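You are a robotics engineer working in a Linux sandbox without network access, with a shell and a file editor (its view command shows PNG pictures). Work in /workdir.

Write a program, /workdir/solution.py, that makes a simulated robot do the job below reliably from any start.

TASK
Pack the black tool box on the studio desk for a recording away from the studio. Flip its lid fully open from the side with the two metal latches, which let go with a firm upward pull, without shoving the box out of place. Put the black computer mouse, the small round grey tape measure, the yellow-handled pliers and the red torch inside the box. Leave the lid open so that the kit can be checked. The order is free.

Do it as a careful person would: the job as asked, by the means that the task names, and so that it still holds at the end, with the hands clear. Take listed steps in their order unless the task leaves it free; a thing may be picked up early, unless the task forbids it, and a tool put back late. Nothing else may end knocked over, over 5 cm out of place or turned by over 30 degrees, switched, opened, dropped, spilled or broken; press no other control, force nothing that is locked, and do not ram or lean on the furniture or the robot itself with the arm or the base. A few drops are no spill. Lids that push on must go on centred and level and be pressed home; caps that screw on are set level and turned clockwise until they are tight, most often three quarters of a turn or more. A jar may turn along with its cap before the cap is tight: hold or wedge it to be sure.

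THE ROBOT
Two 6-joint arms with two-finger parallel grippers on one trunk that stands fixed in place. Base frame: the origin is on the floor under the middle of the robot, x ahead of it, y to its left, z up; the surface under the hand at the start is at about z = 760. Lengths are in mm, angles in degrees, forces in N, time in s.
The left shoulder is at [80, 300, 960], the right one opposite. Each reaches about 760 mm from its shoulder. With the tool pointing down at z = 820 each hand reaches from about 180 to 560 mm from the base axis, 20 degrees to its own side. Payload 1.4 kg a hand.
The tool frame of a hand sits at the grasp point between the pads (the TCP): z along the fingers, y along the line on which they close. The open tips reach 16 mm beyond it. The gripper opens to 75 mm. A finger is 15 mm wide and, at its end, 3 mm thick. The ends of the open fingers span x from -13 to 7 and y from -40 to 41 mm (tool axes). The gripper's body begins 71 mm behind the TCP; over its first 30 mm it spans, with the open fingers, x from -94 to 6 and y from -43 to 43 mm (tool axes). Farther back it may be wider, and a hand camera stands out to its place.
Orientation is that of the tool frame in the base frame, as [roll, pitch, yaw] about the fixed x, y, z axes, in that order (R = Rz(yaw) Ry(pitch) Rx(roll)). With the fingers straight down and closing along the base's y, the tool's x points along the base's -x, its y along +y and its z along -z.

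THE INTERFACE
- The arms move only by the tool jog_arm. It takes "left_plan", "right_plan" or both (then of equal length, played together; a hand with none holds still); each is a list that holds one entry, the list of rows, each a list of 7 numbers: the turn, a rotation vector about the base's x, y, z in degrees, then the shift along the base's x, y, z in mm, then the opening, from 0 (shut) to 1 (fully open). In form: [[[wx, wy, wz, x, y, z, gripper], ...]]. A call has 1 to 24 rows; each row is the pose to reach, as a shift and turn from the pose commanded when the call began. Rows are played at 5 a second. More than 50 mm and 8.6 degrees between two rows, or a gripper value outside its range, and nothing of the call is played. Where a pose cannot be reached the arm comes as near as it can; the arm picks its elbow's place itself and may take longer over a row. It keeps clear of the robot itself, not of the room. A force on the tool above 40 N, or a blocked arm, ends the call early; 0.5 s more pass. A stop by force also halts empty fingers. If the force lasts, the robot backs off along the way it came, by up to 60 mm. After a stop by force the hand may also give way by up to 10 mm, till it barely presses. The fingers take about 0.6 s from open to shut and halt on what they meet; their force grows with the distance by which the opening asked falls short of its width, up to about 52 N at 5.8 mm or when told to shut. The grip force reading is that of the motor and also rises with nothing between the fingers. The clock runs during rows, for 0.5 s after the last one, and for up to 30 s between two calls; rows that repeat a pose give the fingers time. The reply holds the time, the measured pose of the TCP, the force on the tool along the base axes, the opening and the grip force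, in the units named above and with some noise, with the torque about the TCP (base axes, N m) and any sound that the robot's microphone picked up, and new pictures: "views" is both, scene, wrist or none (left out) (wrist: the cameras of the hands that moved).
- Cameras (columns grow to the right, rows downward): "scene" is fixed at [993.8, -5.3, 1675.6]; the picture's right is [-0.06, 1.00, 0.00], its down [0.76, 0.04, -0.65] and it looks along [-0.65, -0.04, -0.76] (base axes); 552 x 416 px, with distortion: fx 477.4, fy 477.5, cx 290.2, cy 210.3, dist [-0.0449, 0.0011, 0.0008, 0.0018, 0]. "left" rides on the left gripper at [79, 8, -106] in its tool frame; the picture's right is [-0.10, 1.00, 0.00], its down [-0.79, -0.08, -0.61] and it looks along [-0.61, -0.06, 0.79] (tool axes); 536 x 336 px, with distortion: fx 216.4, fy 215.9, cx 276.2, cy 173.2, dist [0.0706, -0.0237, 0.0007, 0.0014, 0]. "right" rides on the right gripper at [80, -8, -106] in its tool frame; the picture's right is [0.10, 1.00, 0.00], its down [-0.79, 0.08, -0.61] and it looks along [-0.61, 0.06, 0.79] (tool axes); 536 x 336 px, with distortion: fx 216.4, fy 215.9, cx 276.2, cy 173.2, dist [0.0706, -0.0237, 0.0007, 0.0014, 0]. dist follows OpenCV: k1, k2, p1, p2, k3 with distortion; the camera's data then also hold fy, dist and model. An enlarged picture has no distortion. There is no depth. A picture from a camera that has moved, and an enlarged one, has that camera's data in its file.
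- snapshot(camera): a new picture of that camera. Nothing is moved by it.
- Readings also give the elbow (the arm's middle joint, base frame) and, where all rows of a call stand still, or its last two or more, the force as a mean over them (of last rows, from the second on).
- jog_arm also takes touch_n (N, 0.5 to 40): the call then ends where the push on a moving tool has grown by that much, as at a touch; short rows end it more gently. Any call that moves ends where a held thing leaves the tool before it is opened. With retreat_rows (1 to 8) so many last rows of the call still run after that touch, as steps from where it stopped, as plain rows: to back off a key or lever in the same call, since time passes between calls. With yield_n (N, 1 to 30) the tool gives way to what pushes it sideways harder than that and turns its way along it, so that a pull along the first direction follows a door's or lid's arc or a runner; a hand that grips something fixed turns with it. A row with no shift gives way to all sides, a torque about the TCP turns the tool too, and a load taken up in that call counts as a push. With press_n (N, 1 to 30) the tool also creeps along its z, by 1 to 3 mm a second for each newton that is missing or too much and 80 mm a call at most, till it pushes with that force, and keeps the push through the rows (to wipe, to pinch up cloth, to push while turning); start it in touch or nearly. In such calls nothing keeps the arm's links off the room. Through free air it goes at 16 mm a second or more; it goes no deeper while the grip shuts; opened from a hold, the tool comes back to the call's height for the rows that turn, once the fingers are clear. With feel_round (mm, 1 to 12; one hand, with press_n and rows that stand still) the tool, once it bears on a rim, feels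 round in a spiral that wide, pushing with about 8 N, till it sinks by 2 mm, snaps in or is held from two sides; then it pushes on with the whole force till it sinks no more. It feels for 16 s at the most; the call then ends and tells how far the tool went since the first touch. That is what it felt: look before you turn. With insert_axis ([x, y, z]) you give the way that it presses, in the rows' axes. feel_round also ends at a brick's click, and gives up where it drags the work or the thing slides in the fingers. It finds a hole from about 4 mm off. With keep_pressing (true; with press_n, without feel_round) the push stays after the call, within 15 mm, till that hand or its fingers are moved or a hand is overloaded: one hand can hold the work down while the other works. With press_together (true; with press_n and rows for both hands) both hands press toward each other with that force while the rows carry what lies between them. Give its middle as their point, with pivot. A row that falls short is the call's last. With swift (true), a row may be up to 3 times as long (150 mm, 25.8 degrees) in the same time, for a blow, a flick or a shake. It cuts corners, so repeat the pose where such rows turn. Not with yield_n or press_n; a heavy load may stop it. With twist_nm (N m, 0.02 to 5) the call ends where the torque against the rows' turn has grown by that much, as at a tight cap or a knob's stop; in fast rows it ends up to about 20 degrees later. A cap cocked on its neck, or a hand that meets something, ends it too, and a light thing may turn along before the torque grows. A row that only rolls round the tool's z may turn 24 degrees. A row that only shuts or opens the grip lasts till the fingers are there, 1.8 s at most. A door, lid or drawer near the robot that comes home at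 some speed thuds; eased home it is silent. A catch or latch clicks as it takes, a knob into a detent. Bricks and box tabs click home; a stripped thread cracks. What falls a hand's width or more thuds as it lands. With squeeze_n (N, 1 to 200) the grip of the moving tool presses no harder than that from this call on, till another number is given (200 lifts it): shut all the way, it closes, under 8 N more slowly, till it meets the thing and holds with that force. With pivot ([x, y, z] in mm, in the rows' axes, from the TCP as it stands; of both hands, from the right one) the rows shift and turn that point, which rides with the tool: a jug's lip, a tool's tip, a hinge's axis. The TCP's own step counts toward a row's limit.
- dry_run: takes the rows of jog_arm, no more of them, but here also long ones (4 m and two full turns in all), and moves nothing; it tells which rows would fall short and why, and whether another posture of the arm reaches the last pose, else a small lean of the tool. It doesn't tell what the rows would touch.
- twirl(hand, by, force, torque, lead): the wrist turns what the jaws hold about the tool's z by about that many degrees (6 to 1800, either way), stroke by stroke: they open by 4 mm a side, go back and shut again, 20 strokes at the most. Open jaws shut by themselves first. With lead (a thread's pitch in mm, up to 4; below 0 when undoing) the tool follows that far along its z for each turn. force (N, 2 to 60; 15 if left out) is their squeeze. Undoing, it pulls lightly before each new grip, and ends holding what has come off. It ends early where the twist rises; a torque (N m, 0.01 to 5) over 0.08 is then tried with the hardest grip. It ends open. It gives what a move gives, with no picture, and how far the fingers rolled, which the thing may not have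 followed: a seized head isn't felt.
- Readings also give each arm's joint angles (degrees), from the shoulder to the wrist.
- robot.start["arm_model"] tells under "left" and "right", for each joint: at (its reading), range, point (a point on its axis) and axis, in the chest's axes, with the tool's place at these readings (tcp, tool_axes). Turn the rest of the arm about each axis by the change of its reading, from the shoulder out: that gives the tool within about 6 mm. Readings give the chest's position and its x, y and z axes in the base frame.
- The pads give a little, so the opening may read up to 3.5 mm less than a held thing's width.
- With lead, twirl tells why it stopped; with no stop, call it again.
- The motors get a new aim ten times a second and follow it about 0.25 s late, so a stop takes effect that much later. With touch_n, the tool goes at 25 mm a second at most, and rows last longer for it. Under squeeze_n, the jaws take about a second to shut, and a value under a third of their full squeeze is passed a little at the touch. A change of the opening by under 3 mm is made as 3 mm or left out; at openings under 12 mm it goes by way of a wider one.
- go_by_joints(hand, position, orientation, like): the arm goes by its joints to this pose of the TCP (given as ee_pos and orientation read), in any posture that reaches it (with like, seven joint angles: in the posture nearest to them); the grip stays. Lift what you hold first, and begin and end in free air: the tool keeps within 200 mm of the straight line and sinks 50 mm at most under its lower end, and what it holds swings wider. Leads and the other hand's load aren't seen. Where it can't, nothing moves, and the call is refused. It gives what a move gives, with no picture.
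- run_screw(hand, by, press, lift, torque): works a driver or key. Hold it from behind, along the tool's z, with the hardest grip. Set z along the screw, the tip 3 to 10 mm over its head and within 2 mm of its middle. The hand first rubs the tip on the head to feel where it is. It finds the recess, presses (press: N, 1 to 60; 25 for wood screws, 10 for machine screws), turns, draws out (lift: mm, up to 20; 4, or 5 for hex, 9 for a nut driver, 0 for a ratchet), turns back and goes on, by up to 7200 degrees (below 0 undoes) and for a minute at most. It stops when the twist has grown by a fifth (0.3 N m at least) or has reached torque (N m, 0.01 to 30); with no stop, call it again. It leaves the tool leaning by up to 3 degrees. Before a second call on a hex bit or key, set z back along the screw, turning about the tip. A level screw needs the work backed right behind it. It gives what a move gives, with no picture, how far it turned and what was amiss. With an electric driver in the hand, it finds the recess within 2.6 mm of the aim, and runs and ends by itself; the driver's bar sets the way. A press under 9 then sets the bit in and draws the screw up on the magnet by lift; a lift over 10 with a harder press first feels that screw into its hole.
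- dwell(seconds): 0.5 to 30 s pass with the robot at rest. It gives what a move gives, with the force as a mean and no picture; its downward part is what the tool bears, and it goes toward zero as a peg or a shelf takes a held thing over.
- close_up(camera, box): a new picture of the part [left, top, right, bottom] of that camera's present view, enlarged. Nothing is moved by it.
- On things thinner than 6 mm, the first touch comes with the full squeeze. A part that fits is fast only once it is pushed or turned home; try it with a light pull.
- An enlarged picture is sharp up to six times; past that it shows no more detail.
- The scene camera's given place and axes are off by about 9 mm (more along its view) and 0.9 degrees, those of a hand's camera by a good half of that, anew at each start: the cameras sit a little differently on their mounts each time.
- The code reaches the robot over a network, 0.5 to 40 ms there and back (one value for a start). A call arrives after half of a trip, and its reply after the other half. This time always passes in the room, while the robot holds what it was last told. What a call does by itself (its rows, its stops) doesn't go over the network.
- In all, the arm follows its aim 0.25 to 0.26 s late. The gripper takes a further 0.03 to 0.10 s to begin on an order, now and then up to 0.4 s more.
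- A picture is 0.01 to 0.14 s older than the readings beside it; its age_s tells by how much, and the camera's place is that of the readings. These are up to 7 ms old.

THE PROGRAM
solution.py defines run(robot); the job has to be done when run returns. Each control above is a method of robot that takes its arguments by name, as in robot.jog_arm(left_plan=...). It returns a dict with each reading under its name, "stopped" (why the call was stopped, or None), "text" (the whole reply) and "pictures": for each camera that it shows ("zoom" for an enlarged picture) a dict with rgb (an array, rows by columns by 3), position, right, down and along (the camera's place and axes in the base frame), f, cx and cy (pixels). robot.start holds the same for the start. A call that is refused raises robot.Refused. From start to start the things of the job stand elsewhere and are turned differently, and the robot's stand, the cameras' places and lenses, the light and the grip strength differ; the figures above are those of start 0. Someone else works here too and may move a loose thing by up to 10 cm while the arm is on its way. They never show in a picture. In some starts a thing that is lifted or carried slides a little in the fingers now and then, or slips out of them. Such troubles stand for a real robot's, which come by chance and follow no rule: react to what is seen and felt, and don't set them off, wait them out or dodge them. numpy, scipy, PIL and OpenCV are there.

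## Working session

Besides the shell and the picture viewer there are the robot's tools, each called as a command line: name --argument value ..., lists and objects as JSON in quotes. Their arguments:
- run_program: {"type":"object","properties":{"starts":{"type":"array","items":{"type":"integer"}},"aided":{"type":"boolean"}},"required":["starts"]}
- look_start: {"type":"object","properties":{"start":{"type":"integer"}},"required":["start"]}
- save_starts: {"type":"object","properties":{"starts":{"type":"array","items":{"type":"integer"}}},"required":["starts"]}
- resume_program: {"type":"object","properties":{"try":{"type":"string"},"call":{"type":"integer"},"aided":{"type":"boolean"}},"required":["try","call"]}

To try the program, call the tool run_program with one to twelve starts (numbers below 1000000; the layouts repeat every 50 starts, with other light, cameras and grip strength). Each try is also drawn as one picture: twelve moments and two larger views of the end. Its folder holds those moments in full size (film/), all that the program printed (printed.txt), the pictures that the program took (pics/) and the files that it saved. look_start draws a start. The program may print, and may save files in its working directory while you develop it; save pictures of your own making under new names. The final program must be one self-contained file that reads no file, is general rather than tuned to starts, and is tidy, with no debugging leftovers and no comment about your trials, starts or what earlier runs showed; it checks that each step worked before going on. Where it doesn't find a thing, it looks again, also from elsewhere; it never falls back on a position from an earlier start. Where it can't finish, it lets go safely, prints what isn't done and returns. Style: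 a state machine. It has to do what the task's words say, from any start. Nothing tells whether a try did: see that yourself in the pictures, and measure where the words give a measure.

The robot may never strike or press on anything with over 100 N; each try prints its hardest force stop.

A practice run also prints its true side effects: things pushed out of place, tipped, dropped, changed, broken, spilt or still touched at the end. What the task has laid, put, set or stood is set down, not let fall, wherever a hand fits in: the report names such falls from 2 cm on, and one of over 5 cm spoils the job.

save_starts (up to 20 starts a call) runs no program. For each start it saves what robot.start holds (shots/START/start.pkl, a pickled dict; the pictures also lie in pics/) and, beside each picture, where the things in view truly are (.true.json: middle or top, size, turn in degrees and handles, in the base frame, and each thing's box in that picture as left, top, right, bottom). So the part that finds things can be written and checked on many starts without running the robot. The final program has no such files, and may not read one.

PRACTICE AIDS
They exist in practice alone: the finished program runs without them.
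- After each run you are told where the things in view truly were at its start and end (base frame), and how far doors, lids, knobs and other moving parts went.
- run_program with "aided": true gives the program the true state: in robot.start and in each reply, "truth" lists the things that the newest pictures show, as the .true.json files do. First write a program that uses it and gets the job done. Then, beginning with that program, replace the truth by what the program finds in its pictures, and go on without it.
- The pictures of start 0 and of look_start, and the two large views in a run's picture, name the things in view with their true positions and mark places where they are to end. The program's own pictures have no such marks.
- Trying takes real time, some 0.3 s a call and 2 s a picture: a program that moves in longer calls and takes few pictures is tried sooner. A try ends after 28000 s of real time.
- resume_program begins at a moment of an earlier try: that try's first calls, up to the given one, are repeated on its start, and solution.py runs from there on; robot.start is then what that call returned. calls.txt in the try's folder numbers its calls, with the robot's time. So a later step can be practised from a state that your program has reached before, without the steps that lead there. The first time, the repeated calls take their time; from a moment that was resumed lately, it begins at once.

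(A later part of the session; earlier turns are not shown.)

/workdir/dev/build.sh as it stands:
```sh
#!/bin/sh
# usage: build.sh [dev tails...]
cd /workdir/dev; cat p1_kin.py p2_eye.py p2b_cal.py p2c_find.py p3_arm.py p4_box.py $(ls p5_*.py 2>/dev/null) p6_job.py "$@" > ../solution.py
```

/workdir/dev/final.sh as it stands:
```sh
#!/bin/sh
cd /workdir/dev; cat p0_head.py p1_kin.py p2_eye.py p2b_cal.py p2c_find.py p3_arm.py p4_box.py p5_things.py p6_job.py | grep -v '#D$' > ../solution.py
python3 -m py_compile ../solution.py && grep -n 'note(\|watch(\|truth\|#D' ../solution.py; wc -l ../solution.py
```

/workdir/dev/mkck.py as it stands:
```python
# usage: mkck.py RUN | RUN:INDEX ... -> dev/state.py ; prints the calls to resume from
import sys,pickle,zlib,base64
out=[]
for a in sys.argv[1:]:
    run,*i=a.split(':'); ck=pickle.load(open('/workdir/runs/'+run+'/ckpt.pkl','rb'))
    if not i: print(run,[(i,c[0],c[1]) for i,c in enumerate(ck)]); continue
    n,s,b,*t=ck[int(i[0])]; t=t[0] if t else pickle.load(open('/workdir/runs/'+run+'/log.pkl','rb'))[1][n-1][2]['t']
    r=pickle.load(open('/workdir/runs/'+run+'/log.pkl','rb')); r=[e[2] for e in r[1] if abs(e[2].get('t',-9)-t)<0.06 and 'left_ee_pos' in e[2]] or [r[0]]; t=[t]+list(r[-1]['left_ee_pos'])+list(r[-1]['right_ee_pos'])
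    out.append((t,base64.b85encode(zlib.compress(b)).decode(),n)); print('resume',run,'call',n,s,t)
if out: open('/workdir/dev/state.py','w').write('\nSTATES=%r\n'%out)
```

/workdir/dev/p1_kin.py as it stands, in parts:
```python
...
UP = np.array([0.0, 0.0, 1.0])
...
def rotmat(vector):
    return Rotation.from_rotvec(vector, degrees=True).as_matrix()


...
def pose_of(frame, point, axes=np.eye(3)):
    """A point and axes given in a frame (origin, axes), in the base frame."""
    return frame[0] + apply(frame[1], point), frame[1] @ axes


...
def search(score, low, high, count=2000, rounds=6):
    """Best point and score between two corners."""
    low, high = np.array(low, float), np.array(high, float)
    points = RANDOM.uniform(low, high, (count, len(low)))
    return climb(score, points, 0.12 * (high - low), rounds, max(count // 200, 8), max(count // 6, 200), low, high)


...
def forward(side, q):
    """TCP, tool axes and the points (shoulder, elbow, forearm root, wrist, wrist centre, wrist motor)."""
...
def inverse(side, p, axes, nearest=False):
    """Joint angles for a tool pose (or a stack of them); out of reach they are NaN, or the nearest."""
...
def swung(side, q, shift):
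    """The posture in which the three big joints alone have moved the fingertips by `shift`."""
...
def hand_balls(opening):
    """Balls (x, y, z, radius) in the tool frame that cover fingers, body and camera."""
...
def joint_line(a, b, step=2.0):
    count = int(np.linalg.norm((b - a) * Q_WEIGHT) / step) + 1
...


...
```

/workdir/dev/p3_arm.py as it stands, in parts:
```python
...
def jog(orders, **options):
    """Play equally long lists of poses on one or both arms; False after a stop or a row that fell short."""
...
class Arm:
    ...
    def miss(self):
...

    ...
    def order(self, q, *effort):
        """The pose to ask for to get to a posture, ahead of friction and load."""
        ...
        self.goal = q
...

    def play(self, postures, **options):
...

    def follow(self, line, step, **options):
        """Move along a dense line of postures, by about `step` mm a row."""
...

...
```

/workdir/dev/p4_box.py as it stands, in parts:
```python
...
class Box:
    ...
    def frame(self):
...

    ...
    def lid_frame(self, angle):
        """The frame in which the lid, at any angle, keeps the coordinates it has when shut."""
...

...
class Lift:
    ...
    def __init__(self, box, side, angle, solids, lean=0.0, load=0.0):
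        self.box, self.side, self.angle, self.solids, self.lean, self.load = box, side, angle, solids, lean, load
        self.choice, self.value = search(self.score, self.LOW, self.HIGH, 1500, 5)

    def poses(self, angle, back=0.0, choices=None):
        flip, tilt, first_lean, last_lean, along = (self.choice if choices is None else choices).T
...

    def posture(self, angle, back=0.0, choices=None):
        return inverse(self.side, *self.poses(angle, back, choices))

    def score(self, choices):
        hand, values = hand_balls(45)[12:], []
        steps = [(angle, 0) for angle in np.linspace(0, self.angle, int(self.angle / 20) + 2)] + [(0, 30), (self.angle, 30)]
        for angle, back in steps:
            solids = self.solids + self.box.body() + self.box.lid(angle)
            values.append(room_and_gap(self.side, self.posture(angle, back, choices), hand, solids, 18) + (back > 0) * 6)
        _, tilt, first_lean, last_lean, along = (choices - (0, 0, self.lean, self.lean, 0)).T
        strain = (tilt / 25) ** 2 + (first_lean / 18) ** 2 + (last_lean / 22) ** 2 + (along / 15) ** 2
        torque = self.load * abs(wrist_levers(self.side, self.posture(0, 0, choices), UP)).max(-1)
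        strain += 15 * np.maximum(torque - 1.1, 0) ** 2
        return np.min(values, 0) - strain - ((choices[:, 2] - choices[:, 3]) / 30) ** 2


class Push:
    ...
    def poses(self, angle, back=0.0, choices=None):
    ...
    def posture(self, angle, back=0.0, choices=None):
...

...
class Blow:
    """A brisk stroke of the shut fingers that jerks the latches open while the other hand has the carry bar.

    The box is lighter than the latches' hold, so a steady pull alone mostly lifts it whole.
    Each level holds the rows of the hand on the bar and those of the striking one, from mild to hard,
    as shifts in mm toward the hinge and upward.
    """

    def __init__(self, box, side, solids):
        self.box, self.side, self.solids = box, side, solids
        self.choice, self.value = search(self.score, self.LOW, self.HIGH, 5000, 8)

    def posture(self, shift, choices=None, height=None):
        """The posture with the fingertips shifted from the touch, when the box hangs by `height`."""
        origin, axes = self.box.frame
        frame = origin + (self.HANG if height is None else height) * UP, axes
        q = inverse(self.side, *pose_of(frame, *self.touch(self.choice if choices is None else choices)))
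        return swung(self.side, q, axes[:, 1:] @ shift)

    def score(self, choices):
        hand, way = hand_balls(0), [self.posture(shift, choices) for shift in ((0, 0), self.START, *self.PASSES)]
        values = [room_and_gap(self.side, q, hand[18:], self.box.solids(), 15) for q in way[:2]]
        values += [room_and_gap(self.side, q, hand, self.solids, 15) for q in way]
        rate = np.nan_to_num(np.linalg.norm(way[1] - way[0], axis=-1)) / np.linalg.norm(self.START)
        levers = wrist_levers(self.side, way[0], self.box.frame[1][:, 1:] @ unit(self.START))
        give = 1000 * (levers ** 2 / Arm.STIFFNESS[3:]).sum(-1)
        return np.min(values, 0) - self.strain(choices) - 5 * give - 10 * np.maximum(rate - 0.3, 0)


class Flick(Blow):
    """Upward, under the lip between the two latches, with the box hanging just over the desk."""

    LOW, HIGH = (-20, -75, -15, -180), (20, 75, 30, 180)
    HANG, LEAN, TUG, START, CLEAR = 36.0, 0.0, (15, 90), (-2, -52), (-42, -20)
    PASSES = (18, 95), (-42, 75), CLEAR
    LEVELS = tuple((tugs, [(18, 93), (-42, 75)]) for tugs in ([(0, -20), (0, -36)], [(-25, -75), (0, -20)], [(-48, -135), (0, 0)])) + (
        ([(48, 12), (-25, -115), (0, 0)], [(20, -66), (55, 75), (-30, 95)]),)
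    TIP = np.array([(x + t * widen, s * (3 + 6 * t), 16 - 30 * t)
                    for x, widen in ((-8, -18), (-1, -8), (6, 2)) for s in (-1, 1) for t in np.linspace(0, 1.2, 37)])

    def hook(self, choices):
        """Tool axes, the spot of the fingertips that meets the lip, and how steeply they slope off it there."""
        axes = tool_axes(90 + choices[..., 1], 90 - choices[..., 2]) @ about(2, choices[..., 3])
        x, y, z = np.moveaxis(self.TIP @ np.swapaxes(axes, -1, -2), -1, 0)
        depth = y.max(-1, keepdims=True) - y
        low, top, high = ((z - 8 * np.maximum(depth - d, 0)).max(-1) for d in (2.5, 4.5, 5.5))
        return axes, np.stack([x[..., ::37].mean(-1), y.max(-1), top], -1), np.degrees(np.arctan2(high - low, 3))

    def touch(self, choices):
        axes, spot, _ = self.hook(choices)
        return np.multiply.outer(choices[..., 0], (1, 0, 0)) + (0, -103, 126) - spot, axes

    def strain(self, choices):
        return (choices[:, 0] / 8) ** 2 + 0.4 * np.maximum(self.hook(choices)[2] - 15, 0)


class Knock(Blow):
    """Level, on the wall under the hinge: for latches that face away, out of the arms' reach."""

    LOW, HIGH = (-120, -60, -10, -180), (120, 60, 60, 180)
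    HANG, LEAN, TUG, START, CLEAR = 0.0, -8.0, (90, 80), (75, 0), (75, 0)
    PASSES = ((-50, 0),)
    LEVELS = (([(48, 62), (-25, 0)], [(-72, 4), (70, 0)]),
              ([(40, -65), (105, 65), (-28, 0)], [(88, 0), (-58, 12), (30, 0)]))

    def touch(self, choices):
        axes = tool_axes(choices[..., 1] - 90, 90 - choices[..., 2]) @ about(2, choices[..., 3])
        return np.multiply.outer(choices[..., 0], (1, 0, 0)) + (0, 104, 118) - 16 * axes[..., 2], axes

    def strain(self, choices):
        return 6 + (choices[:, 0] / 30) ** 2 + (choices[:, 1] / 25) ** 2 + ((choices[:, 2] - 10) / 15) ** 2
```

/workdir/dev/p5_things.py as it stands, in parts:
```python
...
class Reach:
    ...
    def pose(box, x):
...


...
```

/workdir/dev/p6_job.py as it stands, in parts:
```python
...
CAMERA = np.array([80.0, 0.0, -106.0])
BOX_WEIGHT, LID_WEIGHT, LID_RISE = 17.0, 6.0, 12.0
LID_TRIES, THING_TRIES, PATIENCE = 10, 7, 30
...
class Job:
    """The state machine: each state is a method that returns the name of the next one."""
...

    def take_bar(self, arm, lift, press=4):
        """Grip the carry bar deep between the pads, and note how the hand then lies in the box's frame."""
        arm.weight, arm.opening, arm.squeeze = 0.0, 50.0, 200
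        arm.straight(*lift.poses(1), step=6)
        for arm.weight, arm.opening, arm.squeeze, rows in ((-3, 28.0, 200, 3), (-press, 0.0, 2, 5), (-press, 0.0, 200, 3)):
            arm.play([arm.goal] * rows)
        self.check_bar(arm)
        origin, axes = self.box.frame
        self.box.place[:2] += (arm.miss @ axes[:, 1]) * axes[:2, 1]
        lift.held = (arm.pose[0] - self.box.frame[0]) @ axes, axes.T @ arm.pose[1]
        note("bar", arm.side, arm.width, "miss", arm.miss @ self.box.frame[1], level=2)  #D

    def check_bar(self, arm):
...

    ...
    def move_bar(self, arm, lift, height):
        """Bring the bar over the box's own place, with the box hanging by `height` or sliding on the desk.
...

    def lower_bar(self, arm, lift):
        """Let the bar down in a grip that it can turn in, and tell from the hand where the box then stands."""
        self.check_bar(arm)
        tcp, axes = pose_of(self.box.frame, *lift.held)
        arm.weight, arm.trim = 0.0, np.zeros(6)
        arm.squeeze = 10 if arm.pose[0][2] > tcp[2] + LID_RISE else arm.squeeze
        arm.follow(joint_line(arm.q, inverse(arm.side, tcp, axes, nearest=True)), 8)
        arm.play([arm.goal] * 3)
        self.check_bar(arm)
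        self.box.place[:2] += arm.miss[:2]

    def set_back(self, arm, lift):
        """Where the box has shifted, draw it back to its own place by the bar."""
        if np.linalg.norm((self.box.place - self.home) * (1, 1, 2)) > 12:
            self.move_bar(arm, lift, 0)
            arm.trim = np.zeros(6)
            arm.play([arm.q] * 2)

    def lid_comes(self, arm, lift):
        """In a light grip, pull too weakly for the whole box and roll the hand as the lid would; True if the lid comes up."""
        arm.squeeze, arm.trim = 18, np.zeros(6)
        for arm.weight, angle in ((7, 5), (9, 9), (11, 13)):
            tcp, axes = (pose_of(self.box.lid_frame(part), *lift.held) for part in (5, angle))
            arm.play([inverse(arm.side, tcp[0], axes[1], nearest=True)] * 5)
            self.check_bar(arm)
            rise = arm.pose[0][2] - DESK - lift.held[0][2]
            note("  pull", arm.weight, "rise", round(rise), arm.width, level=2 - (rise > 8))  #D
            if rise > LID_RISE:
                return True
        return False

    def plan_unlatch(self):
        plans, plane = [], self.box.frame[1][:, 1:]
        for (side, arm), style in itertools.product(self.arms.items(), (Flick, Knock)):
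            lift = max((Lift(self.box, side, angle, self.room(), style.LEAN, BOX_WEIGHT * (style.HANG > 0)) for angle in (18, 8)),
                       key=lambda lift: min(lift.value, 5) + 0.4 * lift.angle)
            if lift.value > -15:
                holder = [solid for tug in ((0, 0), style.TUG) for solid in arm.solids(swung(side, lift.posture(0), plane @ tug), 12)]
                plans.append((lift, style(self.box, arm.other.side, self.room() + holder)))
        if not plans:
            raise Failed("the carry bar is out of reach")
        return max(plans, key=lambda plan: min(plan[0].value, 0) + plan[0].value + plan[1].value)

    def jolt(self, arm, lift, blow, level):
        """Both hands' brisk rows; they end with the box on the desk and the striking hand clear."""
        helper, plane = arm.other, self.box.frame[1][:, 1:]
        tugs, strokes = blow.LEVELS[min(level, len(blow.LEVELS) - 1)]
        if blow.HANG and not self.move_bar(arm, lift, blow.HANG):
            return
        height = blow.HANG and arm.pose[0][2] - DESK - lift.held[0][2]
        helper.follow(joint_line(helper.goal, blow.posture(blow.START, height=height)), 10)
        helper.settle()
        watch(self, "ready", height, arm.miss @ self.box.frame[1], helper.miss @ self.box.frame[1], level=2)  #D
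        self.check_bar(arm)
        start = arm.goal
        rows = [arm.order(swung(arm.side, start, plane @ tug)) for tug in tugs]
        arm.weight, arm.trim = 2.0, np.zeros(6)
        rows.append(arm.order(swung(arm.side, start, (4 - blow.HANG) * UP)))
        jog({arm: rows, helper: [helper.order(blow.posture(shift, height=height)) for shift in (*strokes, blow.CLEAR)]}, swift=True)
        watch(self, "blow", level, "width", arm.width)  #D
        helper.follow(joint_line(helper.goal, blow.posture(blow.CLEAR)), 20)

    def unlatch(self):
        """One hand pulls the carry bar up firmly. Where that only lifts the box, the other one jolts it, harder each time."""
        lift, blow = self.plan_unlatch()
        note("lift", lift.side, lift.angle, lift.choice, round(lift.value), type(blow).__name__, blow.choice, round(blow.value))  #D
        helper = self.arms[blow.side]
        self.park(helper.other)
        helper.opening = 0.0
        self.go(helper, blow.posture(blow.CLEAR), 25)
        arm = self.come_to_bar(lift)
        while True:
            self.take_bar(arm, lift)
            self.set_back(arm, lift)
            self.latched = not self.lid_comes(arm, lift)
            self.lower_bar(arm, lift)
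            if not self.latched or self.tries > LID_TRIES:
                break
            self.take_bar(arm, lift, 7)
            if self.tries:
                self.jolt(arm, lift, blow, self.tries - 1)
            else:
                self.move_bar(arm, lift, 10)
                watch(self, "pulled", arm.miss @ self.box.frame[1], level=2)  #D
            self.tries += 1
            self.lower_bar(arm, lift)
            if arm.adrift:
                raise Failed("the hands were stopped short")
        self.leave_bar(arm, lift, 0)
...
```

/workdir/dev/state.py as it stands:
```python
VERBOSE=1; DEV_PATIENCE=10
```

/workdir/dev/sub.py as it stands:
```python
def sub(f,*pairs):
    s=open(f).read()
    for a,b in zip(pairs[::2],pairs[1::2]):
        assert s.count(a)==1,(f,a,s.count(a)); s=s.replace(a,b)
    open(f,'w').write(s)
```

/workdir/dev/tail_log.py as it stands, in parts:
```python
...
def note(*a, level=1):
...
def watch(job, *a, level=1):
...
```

```bash
cd /workdir/dev; cp p6_job.py p6_old4.bak; cp p4_box.py p4_old2.bak; cat > /tmp/e1.py <<'EOF'
import sys; sys.path.insert(0,'/workdir/dev')
from sub import sub
sub('p4_box.py',
'''    Each level holds the rows of the hand on the bar and those of the striking one, from mild to hard,
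    as shifts in mm toward the hinge and upward.
''','''    Each level holds the rows of the hand on the bar and those of the striking one, as shifts in mm toward
    the hinge and upward. The former also rolls with the lid, and its EASE rows keep a freed lid from shutting.
''',
'''    PASSES = (18, 95), (-42, 75), CLEAR
    LEVELS = tuple((tugs, [(18, 93), (-42, 75)]) for tugs in ([(0, -20), (0, -36)], [(-25, -75), (0, -20)], [(-48, -135), (0, 0)])) + (
        ([(48, 12), (-25, -115), (0, 0)], [(20, -66), (55, 75), (-30, 95)]),)
''','''    PASSES, EASE = ((18, 95), (-42, 75), (-2, -70), CLEAR), [(0, -31, 6)]
    LEVELS = (([(0, -20, 0), (0, -36, 0)], [(18, 93), (-42, 75), (-50, 60)]),
              ([(-48, 32, 12), (-8, -103, 12), (-8, -40, 0)], [(8, -80), (54, 35), (-14, 125), (-50, 60)]))
''',
'''    PASSES = ((-50, 0),)
    LEVELS = (([(48, 62), (-25, 0)], [(-72, 4), (70, 0)]),
              ([(40, -65), (105, 65), (-28, 0)], [(88, 0), (-58, 12), (30, 0)]))
''','''    PASSES, EASE = ((-50, 0),), [(-20, 0, 14), (0, 5, 10)]
    LEVELS = (([(40, -65, 0), (105, 65, 0)], [(88, 0), (-58, 12), (30, 0), CLEAR]),
              ([(30, 25, 13), (88, 135, 9)], [(84, 0), (-63, 20), (40, -5), CLEAR]))
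''',
'''    def posture(self, angle, back=0.0, choices=None):
        return inverse(self.side, *self.poses(angle, back, choices))

    def score(self, choices):
        hand, values = hand_balls(45)[12:], []
''','''    def posture(self, angle, back=0.0, choices=None):
        return inverse(self.side, *self.poses(angle, back, choices))

    def holding(self, angle):
        """The hand's pose at a lid angle, with the bar as it was last gripped."""
        return pose_of(self.box.lid_frame(angle), *self.held)

    def angle_at(self, tcp):
        """The lid angle at which the hand on the bar would be as high as this."""
        angles = np.arange(56.0)
        return np.interp(tcp[2], self.holding(angles)[0][:, 2], angles)

    def score(self, choices):
        hand, values = hand_balls(45)[12:], []
''',
'''        self.choice, self.value = search(self.score, self.LOW, self.HIGH, 1500, 5)
''','''        self.choice, self.value = search(self.score, self.LOW, self.HIGH, 1500, 5)
        self.held = None
''')
s=open('p6_job.py').read()
a=s.index('    def lower_bar('); b=s.index('    def plan_unlatch(')
s=s[:a]+'''    def lower_bar(self, arm, lift):
        """Let the bar down in a grip that it can turn in, never drawing the lid shut, and tell from the hand where the box stands."""
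        self.check_bar(arm)
        arm.weight, arm.trim, arm.squeeze = LID_WEIGHT, np.zeros(6), 10 if lift.angle_at(arm.pose[0]) > FREE_ANGLE else 18
        arm.play([arm.q] * 2)
        back = self.box.frame[1][:, 1]
        self.box.place[:2] += max((arm.pose[0] - lift.holding(lift.angle_at(arm.pose[0]))[0]) @ back, 0) * back[:2]
        arm.weight = 0.0
        arm.follow(joint_line(arm.q, inverse(arm.side, *lift.holding(0), nearest=True)), 8)
        arm.play([arm.goal] * 3)
        self.check_bar(arm)
        self.box.place[:2] += arm.miss[:2]

    def set_back(self, arm, lift):
        """Where the box has shifted, draw it back to its own place by the bar; by a free lid only from far off."""
        if np.linalg.norm((self.box.place - self.home) * (1, 1, 2)) > (12 if self.latched else 28):
            arm.squeeze = 200 if self.latched else 18
            arm.play([arm.q] * 2)
            self.move_bar(arm, lift, 0)
            arm.trim = np.zeros(6)
            arm.play([arm.q] * 2)

    def lid_comes(self, arm, lift):
        """In a light grip, lead the lid along its arc with a pull too weak for the whole box; True if it follows."""
        arm.squeeze, arm.trim, angle = 18, np.zeros(6), 0.0
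        for arm.weight in (7, 8.5, 9.5, 9.5):
            arm.play([inverse(arm.side, *lift.holding(angle + 4.5), nearest=True)] * 5)
            self.check_bar(arm)
            last, angle = angle, lift.angle_at(arm.pose[0])
            note("  pull", arm.weight, "angle", round(angle, 1), arm.width, level=2)  #D
            if angle > FREE_ANGLE or angle < last + 0.6 and arm.weight > 9:
                break
        return angle > FREE_ANGLE

'''+s[b:]
open('p6_job.py','w').write(s)
sub('p6_job.py',
'BOX_WEIGHT, LID_WEIGHT, LID_RISE = 17.0, 6.0, 12.0','BOX_WEIGHT, LID_WEIGHT, FREE_ANGLE = 17.0, 6.0, 8.5',
'def take_bar(self, arm, lift, press=4):','def take_bar(self, arm, lift, press=2):',
'((-3, 28.0, 200, 3), (-press','((-2, 28.0, 200, 3), (-press',
'''        """Both hands' brisk rows; they end with the box on the desk and the striking hand clear."""
        helper, plane = arm.other, self.box.frame[1][:, 1:]
        tugs, strokes = blow.LEVELS[min(level, len(blow.LEVELS) - 1)]
''','''        """Both hands' brisk rows; they end with the box on the desk and the striking hand clear."""
        def tugged(back, up, roll):
            q = inverse(arm.side, tcp, rotmat(-roll * self.box.frame[1][:, 0]) @ axes, nearest=True)
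            return arm.order(swung(arm.side, q, self.box.frame[1] @ (0, back, up)))

        helper, (tugs, strokes) = arm.other, blow.LEVELS[level]
''',
'''        start = arm.goal
        rows = [arm.order(swung(arm.side, start, plane @ tug)) for tug in tugs]
        arm.weight, arm.trim = 2.0, np.zeros(6)
        rows.append(arm.order(swung(arm.side, start, (4 - blow.HANG) * UP)))
        jog({arm: rows, helper: [helper.order(blow.posture(shift, height=height)) for shift in (*strokes, blow.CLEAR)]}, swift=True)
''','''        tcp, axes, _ = forward(arm.side, arm.goal)
        rows = [tugged(*tug) for tug in tugs]
        arm.weight, arm.trim = LID_WEIGHT, np.zeros(6)
        rows += [tugged(*tug) for tug in blow.EASE]
        jog({arm: rows, helper: [helper.order(blow.posture(shift, height=height)) for shift in strokes]}, swift=True)
''',
'''            self.set_back(arm, lift)
            self.latched = not self.lid_comes(arm, lift)
            self.lower_bar(arm, lift)
''','''            self.latched = not self.lid_comes(arm, lift)
            self.lower_bar(arm, lift)
            watch(self, "tested", self.latched, self.box.place - self.home, level=2)  #D
            self.set_back(arm, lift)
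''',
'self.jolt(arm, lift, blow, self.tries - 1)','self.jolt(arm, lift, blow, int(self.tries % 3 != 1))',
'the other one jolts it, harder each time."""','the other one jolts it as well."""')
EOF
python3 /tmp/e1.py; grep -n 'LID_RISE' p*.py; python3 mkck.py 059_start20 | head -12; python3 mkck.py 036_start16 | head; ls ../runs | tail -40 | tr '\n' ' '
```

```text
059_start20 [(0, 0, 'survey'), (1, 48, 'choose'), (2, 48, 'choose'), (3, 48, 'choose'), (4, 48, 'find'), (5, 54, 'choose'), (6, 55, 'choose'), (7, 56, 'choose'), (8, 57, 'pick'), (9, 71, 'put'), (10, 86, 'check'), (11, 92, 'choose'), (12, 93, 'unlatch'), (13, 140, 'recover'), (14, 151, 'choose'), (15, 152, 'unlatch'), (16, 180, 'recover'), (17, 192, 'choose'), (18, 193, 'unlatch'), (19, 248, 'recover'), (20, 259, 'choose'), (21, 260, 'unlatch'), (22, 294, 'recover'), (23, 305, 'choose'), (24, 306, 'unlatch'), (25, 383, 'recover'), (26, 394, 'choose'), (27, 395, 'unlatch'), (28, 423, 'recover'), (29, 434, 'choose'), (30, 435, 'unlatch'), (31, 464, 'recover'), (32, 476, 'choose'), (33, 477, 'finish'), (34, 485, 'done')]
036_start16 [(0, 48, 'unlatch'), (1, 87, 'open_lid'), (2, 119, 'done')]
024_start65 025_start15 026_start15 027_start16 028_start16 029_start16 030_start16 031_start16 032_start16 032_start19 033_start16 034_start19 035_start19 036_start16 037_start16 038_start34 038_start7 039_start7 040_start7 041_start7 042_start16 043_start16 044_start16 045_start16 046_start16 047_start7 048_start7 049_start34 050_start4 050_start7 051_start10 051_start7 052_start7 053_start7 054_start4 055_start4 056_start4 057_start4 058_start52 059_start20 
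```

```bash
cd /workdir/dev; python3 mkck.py 059_start20:12 >/dev/null; cat >> state.py <<'EOF'

VERBOSE=2; DEV_PATIENCE=5
EOF
./build.sh state.py tail_log.py; python3 -m py_compile ../solution.py; cat mkck.py; cat dry.py
```

```text
# usage: mkck.py RUN | RUN:INDEX ... -> dev/state.py ; prints the calls to resume from
import sys,pickle,zlib,base64
out=[]
for a in sys.argv[1:]:
    run,*i=a.split(':'); ck=pickle.load(open('/workdir/runs/'+run+'/ckpt.pkl','rb'))
    if not i: print(run,[(i,c[0],c[1]) for i,c in enumerate(ck)]); continue
    n,s,b,*t=ck[int(i[0])]; t=t[0] if t else pickle.load(open('/workdir/runs/'+run+'/log.pkl','rb'))[1][n-1][2]['t']
    r=pickle.load(open('/workdir/runs/'+run+'/log.pkl','rb')); r=[e[2] for e in r[1] if abs(e[2].get('t',-9)-t)<0.06 and 'left_ee_pos' in e[2]] or [r[0]]; t=[t]+list(r[-1]['left_ee_pos'])+list(r[-1]['right_ee_pos'])
    out.append((t,base64.b85encode(zlib.compress(b)).decode(),n)); print('resume',run,'call',n,s,t)
if out: open('/workdir/dev/state.py','w').write('\nSTATES=%r\n'%out)
# usage: dry.py RUN CALL : play solution.py against a kinematic stand-in from that moment
import sys,runpy,pickle,os
sys.path.insert(0,'/workdir/dev')
from fake import Fake
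run,call=sys.argv[1],int(sys.argv[2])
st,log=pickle.load(open('/workdir/runs/'+run+'/log.pkl','rb'))
f=Fake(int(run.split('start')[1])%50); T=f.start['truth']
f.start=dict([r for n,k,r in log[:call] if 'left_ee_pos' in r][-1],truth=T,stopped=None); f.s=dict(f.start)
g=runpy.run_path('/workdir/solution.py'); os.chdir('/tmp'); g['run'](f)
```

```bash
cd /workdir/dev; export OMP_NUM_THREADS=1 OPENBLAS_NUM_THREADS=1; cat fake.py | head -60; cat > /tmp/x_dry.py <<'EOF'

_lc=Job.lid_comes; _n=[0]
def _l(s,a,l):
    _lc(s,a,l); _n[0]+=1; return _n[0]>4
Job.lid_comes=_l
Job.find_box=lambda s: (_ for _ in ()).throw(SystemExit)
EOF
cp /tmp/x_dry.py x_dry.py; ./build.sh state.py tail_log.py x_dry.py; timeout 500 python3 dry.py 059_start20 93 2>&1 | tail -40
```

```text
import sys,runpy,pickle,json,numpy as np,os,io,contextlib
from scipy.spatial.transform import Rotation as Rot
class Fake:
    class Refused(Exception): pass
    def __init__(s,n):
        s.start=pickle.load(open(f'/workdir/shots/{n}/start.pkl','rb'))
        s.start['truth']=json.load(open(f'/workdir/shots/{n}/pics/000_scene.true.json'))['things']; s.s=dict(s.start); s.pics=s.start["pictures"]
    def __getattr__(s,name):
        def f(**kw):
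            s.s=dict(s.s)
            for side in('left','right'):
                if side+'_plan' in kw:
                    w=np.array(kw[side+'_plan'][0][-1])
                    s.s[side+'_ee_pos']=list(np.array(s.s[side+'_ee_pos'])+w[3:6])
                    s.s[side+'_orientation']=list((Rot.from_rotvec(w[:3],degrees=True)*Rot.from_euler('xyz',s.s[side+'_orientation'],degrees=True)).as_euler('xyz',degrees=True))
                    s.s[side+'_gripper_width']=75*w[6]
            s.s["pictures"]=s.pics; return s.s
        return f
if __name__=='__main__':
    g=runpy.run_path('/workdir/solution.py'); os.chdir('/tmp')
    with contextlib.redirect_stdout(io.StringIO()): g['run'](Fake(int(sys.argv[1])))
    print('fake ok')
== 93 unlatch t 214
lift left 18 [ -0.2  -3.2 -17.1 -11.4   0.3] 18 Knock [  -5.2   10.3   10.5 -126.1] 9
unlatch: the carry bar is not in the hand
== 105 recover t 214
```

```bash
cd /workdir/dev; export OMP_NUM_THREADS=1 OPENBLAS_NUM_THREADS=1; cat >> x_dry.py <<'EOF'
Job.check_bar=lambda s,a: None
EOF
./build.sh state.py tail_log.py x_dry.py; timeout 500 python3 dry.py 059_start20 93 2>&1 | tail -40; ./build.sh state.py tail_log.py
```

```text
== 93 unlatch t 214
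lift left 18 [ -0.2  -3.2 -17.1 -11.4   0.3] 18 Knock [  -5.2   10.3   10.5 -126.1] 9
bar left 0.0 miss [ 0.5  4.4 -5.9]
  pull 7 angle 47.0 0.0
110 tested True [-4.5  3.3  0. ] | lid -0.0 z 0 0 box [0. 0.] 0.0
bar left 0.0 miss [  7.6  15.7 -24.9]
117 pulled [ -9.9 -20.1  77.6] | lid -0.0 z 0 0 box [0. 0.] 0.0
bar left 0.0 miss [ 1.4  4.6 -1.4]
  pull 7 angle 45.5 0.0
129 tested True [-24.6   9.2   0. ] | lid -0.0 z 0 0 box [0. 0.] 0.0
bar left 0.0 miss [  4.6  15.8 -25.1]
142 ready 0.0 [  4.6  15.8 -25.1] [ 0.8 -0.3  6.9] | lid -0.0 z 0 0 box [0. 0.] 0.0
144 blow 0 width 0.0 | lid -0.0 z 0 0 box [0. 0.] 0.0
bar left 0.0 miss [ 3.2  4.4 -1.5]
  pull 7 angle 46.3 0.0
158 tested True [-21.1   4.9   0. ] | lid -0.0 z 0 0 box [0. 0.] 0.0
bar left 0.0 miss [  4.6  15.7 -25.1]
171 ready 0.0 [  4.6  15.7 -25.1] [ 3.6 -0.7  9.2] | lid -0.0 z 0 0 box [0. 0.] 0.0
173 blow 1 width 0.0 | lid -0.0 z 0 0 box [0. 0.] 0.0
bar left 0.0 miss [ 3.2  4.5 -1.5]
  pull 7 angle 45.9 0.0
187 tested True [-21.    5.9   0.2] | lid -0.0 z 0 0 box [0. 0.] 0.0
bar left 0.0 miss [  4.6  15.7 -25.1]
200 ready 0.0 [  4.6  15.7 -25.1] [0.7 0.2 4.8] | lid -0.0 z 0 0 box [0. 0.] 0.0
202 blow 1 width 0.0 | lid -0.0 z 0 0 box [0. 0.] 0.0
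bar left 0.0 miss [ 3.2  4.5 -1.5]
  pull 7 angle 45.9 0.0
216 tested False [-21.2   4.9   0. ] | lid -0.0 z 0 0 box [0. 0.] 0.0
219 set back [-21.2   4.9   0. ] latched False | lid -0.0 z 0 0 box [0. 0.] 0.0
```

resume_program --try "059_start20" --call 93 --aided true

```text
start 20: the program ran to its end; ended at 960 s after 363 calls; force stops 2, the hardest at 40 N; side effects: tool box was pushed out of place; picture: runs/060_start20/film.png
truly, at the start (base frame, mm): tool box lid middle [599.0, 170.0, 927.0], turned to -0.0 degrees (shut 0.0, open 105.0); computer mouse middle [658.0, -110.0, 779.0], turned -123.0 degrees; tool box middle [598.0, 170.0, 821.0], turned 88.0 degrees; tape measure middle [435.0, 231.0, 793.0], turned -111.0 degrees; pliers middle [454.0, -237.0, 768.0], turned -141.0 degrees; torch middle [396.0, -13.0, 782.0], turned -87.0 degrees; tumbler middle [640.0, -360.0, 806.0], turned -90.0 degrees; mug middle [670.0, -480.0, 807.0], turned -30.0 degrees; notepad middle [530.0, 580.0, 764.0], turned -90.0 degrees; water bottle middle [740.0, 540.0, 866.0], turned -90.0 degrees; lid middle [740.0, 540.0, 970.0], turned -90.0 degrees; controller bounce key middle [820.0, -270.0, 794.0], slid to -0.0 (shut 0.0, open 3.0); controller undo key middle [820.0, -236.0, 794.0], slid to -0.0 (shut 0.0, open 3.0); controller stop key middle [820.0, -202.0, 794.0], slid to -0.0 (shut 0.0, open 3.0)
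truly, at the end (base frame, mm): tool box lid middle [324.0, -112.0, 977.0], turned to 105.0 degrees (shut 0.0, open 105.0); computer mouse middle [665.0, -229.0, 779.0], turned -32.0 degrees; tool box middle [498.0, -119.0, 821.0], turned 88.0 degrees; tape measure middle [499.0, -225.0, 797.0], turned 75.0 degrees; pliers middle [459.0, -236.0, 818.0], turned -134.0 degrees; torch middle [464.0, -195.0, 786.0], turned -104.0 degrees; lid middle [740.0, 540.0, 970.0], turned -90.0 degrees; notepad middle [530.0, 580.0, 764.0], turned -90.0 degrees; water bottle middle [740.0, 540.0, 866.0], turned -90.0 degrees
truly, parts that move: tool box lid turns from 0 (shut) to 105 (open) degrees: -0 at the start, -0 to 105 on the way, 105 at the end; controller bounce key slides from 0 (shut) to 3 (open) mm: -0 at the start, -0 to -0 on the way, -0 at the end; controller undo key slides from 0 (shut) to 3 (open) mm: -0 at the start, -0 to -0 on the way, -0 at the end; controller stop key slides from 0 (shut) to 3 (open) mm: -0 at the start, -0 to -0 on the way, -0 at the end; controller play key slides from 0 (shut) to 3 (open) mm: -0 at the start, -0 to -0 on the way, -0 at the end; controller record key slides from 0 (shut) to 3 (open) mm: -0 at the start, -0 to -0 on the way, -0 at the end; controller arm key slides from 0 (shut) to 3 (open) mm: -0 at the start, -0 to -0 on the way, -0 at the end; controller track knob turns from 0 (shut) to 270 (open) degrees: 0 at the start, 0 to 0 on the way, 0 at the end
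choose t 777
pliers Packing right [   0.3   -7.4   -1.6   -6.    64.7 -163.5   17.6   10.5   25.2   35.3   38.8] -45.73 fall 43.92
== 362 pick t 777
  hover [-2.3  0.5  2.2] 0.68 rival [-0. -0. -0.] 0.68 true z [-2. 17.] tilt 1 [-15.7  -4.4  -1.9]
  hover [ 0.3 -0.8 -0.8] 0.62 rival [0.2 0.1 0.3] 0.62 true z [-2. 17.] tilt 1 [-16.   -3.5  -1.1]
  down [-2.2  2.2  2.3] dz -2.63 64.11
  grip 51.8 [-2.3  3.2  2.9]
  up 51.8 true z [61. 81.] tilt 1 
== 377 put t 808
  over 51.8 true z [117. 241.] tilt 54 
  held up [ 6.1  7.  55.5] true z [ 66. 203.] tilt 62 
put: the pliers met something
== 391 recover t 824
  anchor right [45.7 14.8 76.2] [  6.5 -13.7  -0.1]
  call 393 STOP row 24 (right hand): the arm was blocked (hand on something outside)
recover: the right arm met something on its way
== 393 recover t 832
  over 51.1 true z [ 15. 120.] tilt 31 
  held up [16.   9.  30.6] true z [ 21. 102.] tilt 22 
recover: the pliers met something
== 406 recover t 844
  anchor right [38.  26.6 18.2] [  3.7 -13.   -0.3]
  call 408 the right upper arm leant on something, up to 17 N
  over 50.5 true z [ 23. 101.] tilt 21 
  call 410 the right upper arm leant on something, up to 16 N
  call 411 the right upper arm leant on something, up to 25 N
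  call 412 the right upper arm leant on something, up to 25 N
  call 413 the right upper arm leant on something, up to 10 N
  call 414 STOP row 1 (right hand): the force on the tool passed its limit at 40 N
  call 414 the right upper arm leant on something, up to 6 N
  call 416 STOP row 1 (right hand): the arm was blocked
  set 50.5 [0. 0. 0.] true z [ 22. 100.] tilt 21 
  call 419 the right upper arm leant on something, up to 5 N
  call 420 the right upper arm leant on something, up to 5 N
  left true z [30. 86.] tilt 22 [-14.6   6.2   5.4]
  call 422 the right upper arm leant on something, up to 5 N
  call 423 the right upper arm leant on something, up to 5 N
  call 424 the right upper arm leant on something, up to 4 N
  adrift left [-0.7 -0.5 -1. ]
  adrift right [-3.   0.3 -7.2]
box fit [-44.9 -12.1   7.4] 100.35 0.1 -0.02
box fit [ -91.9 -118.8    4. ] 89.22 0.16 0.12
box fit [-116.5  106.     5.7] 0.0 0.13 0.07
recover: the box is not where it was
== 441 recover t 909
box fit [-22.5 -37.2   8.2] 3.73 0.06 0.05
box fit [-106.   103.9    5.2] 2.56 0.17 0.14
box fit [-110.4  110.     1.2] 101.28 0.15 0.14
recover: the box is not where it was
== 456 recover t 954
Not done: the pliers is not in the box; the mouse is not in the box.
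```

```bash
cd /workdir; sed -n 1,110p runs/060_start20/printed.txt | cut -c1-210
```

```text
== 93 unlatch t 214
lift left 18 [ -0.2  -3.2 -17.1 -11.4   0.3] 18 Knock [  -5.2   10.3   10.5 -126.1] 9
bar left 22.0 miss [ 0.2 -1.2 -1.2]
  pull 7 angle 1.9 22.0
  pull 8.5 angle 2.6 22.0
  pull 9.5 angle 2.9 21.7
108 tested True [-0.5  2.1  0. ] | lid -0.0 z 1 1 box [-0.  2.] 0.0
bar left 22.0 miss [ 0.3 -0.3 -4.1]
114 pulled [-1.5 -0.8 -1.3] | lid 0.1 z 4 1 box [1. 3.] 0.0
bar left 22.0 miss [ 1.6  0.1 -1.9]
  pull 7 angle 2.1 22.0
  pull 8.5 angle 2.7 22.0
  pull 9.5 angle 2.9 22.0
128 tested True [-3.4  0.8 -0. ] | lid -0.0 z 1 1 box [1. 5.] 0.0
bar left 22.0 miss [ 1.3 -0.1 -3.5]
134 ready 0.0 [ 1.3 -0.1 -3.4] [-0.8 -0.3  0.3] | lid -0.0 z 1 1 box [1. 5.] 0.0
  call 135 STOP row 3 (right hand): the force on the tool passed its limit at 40 N
136 blow 0 width 22.0 | lid 2.2 z 1 9 box [ 8.8 26.1] 0.0
unlatch: the hands were stopped short
== 140 recover t 297
  adrift left [-6.3 -4.1 -4.6]
  adrift right [0.7 0.8 7.5]
box fit [ 0.3  5.7 -0.3] 3.67 0.46 0
== 151 choose t 312
== 152 unlatch t 312
lift left 18 [ -0.8  -2.3 -12.2  -8.8  -0.7] 18 Knock [ -3.1  11.5   6.9 -80.8] 9
bar left 22.3 miss [0.2 0.6 1.4]
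  pull 7 angle 3.7 22.3
  pull 8.5 angle 8.2 22.3
  pull 9.5 angle 13.3 22.3
168 tested False [-27.   11.8  -0.3] | lid 2.0 z 1 8 box [ 8.7 26.1] 0.0
178 set back [ 0.2  1.9 -0.4] latched False | lid 2.2 z 1 9 box [ 1.1 -5. ] -1.0
box fit [ 8.3 -3.  -0.7] 3.98 0.43 0.15
== 184 choose t 386
== 185 open_lid t 386
lift left 103 [  0.8   7.5 -21.5  15.3  -4.4] 14 None
bar left 22.0 miss [1.5 3.7 0.6]
  pull 7 angle 3.0 22.0
  pull 8.5 angle 6.7 22.0
  pull 9.5 angle 11.0 22.0
202 lifted 22.0 [ 1.4 -3.1 12.9] | lid 93.2 z 1 207 box [ 1. -1.] -1.0
207 left | lid 105.0 z 1 199 box [ 1.1 -2. ] -1.0
box fit [-9.7  7.9  0.2] 104.0 0.37 0.17
213 end | lid 105.0 z 1 199 box [ 1. -2.] -1.0
== 214 choose t 457
pliers Packing right [   0.9   18.1   -1.     4.2   75.  -109.4    2.     6.3   82.8   43.7  -18.2] -16.82 fall 34.04
== 215 choose t 457
torch Packing right [   0.5   18.8  -28.9   -0.9   84.7 -103.9   25.4   58.7   81.2   49.4   -8.1] -12.08 fall 33.27
== 216 choose t 457
mouse Packing left None -inf fall False
== 217 choose t 457
pliers Packing right [   0.1   10.5   -0.8   -5.2   89.7 -117.8  -37.3   40.6   90.2   35.2  -33.6] -20.72 fall 28.94
== 218 choose t 457
torch Packing right [   0.6   16.   -29.6    3.2   80.8 -108.    18.5   58.5   79.1   47.5   -9.8] -12.02 fall 33.95
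== 219 pick t 457
  hover [ 1.5 12.6 -0.8] 0.55 rival [  0.8 -15.5   0.4] 0.42 true z [ 0. 44.] tilt 0 [ -4.5 -18.5  -1. ]
  hover [0.4 1.3 0.2] 0.47 rival [-0.1  0.2 -0.1] 0.47 true z [ 0. 44.] tilt 0 [ -4.9 -19.9  -1.2]
  down [-1.4 -0.7 -2.5] dz 2.76 115.4
  grip 29.4 [-1.6 -0.1  0.9]
  up 29.4 true z [ 65. 111.] tilt 1 
== 234 put t 525
  over 29.4 true z [105. 238.] tilt 35 
  set 28.8 [ 2.8 -8.1 12.1] true z [ -2. 127.] tilt 33 
  left true z [ 4. 48.] tilt 0 [ -3.4 -15.4  -4. ]
== 255 check t 553
  spot 2 True torch [  7.3  41.7 176.7] 0.53 true z [ 4. 48.] tilt 0 [-10.7 -57.1 179.4]
== 262 choose t 570
== 263 find t 570
  spot 2 False mouse [ 0.3 -0.3 -1.9] 0.51 true z [ 0. 38.] tilt 0 [ -9.6 -14.    8.7]
== 269 choose t 579
mouse Packing left None -inf fall False
== 270 choose t 579
tape measure Packing right [   0.8   14.2   -4.7   -2.3   87.4 -116.4   -3.7   71.    72.8   47.   -14.2] 0.3 fall 31.82
== 271 pick t 579
  hover [ 3.   7.3 -4. ] 0.33 rival [  84.2  110.1 -191.3] 0.31 true z [ 0. 67.] tilt 1 [  -8.9   -9.6 -176.2]
  hover [-0.3 -1.6 -3. ] 0.34 rival [ 0.1 -0.1  0. ] 0.34 true z [ 0. 67.] tilt 1 [  -8.6   -7.9 -173.2]
  down [-0.2 -0.1  1. ] dz -0.9 118.4
  grip 32.2 [0.4 1.9 2.2]
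  up 32.2 true z [ 79. 148.] tilt 2 
== 288 put t 624
  over 32.2 true z [135. 234.] tilt 33 
  set 31.9 [ -7.8  -5.5 -15.2] true z [  2. 100.] tilt 32 
  left true z [ 4. 71.] tilt 1 [ -5.1 -21.4 173. ]
== 303 check t 645
  spot 2 True tape measure [  0.3  -9.3 160. ] 0.35 true z [ 4. 71.] tilt 1 [ -5.4 -12.1  13. ]
  spot 3 True tape measure [ -2.6 -10.1 170.9] 0.4 true z [ 4. 71.] tilt 1 [ -2.5 -11.3   2.2]
== 314 choose t 671
pliers Packing right [   0.3   -2.6   -2.1   -3.8   73.2 -167.4   18.4    7.3   25.2   34.5   34. ] -47.05 fall 43.02
== 315 choose t 671
== 316 find t 671
  spot 2 False mouse [-1.5 -1.6  8.3] 0.57 true z [ 0. 38.] tilt 0 [ -8.2 -12.4   0.4]
== 323 choose t 695
mouse Packing left None -inf fall False
== 324 choose t 695
pliers Packing right [   0.9   48.2   -1.8    8.    64.  -164.2  -12.9   25.1    4.5   23.2   45.3] -45.19 fall 36.95
== 325 choose t 695
== 326 find t 695
  spot 2 False mouse [ 2.1  3.  -6. ] 0.55 true z [ 0. 38.] tilt 0 [-10.2 -15.4   6.4]
== 332 choose t 721
mouse Packing left None -inf fall False
== 333 choose t 721
pliers Packing right [  1.   46.5  -2.    7.1  82.1 -92.1 -41.8  21.7  64.7  51.  -16.3] -40.5 fall 6.39
== 334 pick t 721
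  hover [ 6.6  3.5 -1.2] 0.39 rival [-3.5 -5.   1.3] 0.41 true z [-2. 17.] tilt 1 [-23.   -6.8  -0.4]
  hover [6.4 6.9 1. ] 0.28 rival [-0.1 -0.1 -0.2] 0.28 true z [-2. 17.] tilt 1 [-29.4 -13.7  -1.4]
== 346 find t 752
  spot 2 False pliers [-5.  -2.9 -0.6] 0.58 true z [-2. 17.] tilt 1 [-17.9  -3.9   0.2]
== 352 choose t 761
== 353 find t 761
  spot 2 False mouse [-2.1 -2.8  2.8] 0.53 true z [ 0. 38.] tilt 0 [ -8.2 -12.7   3.6]
```

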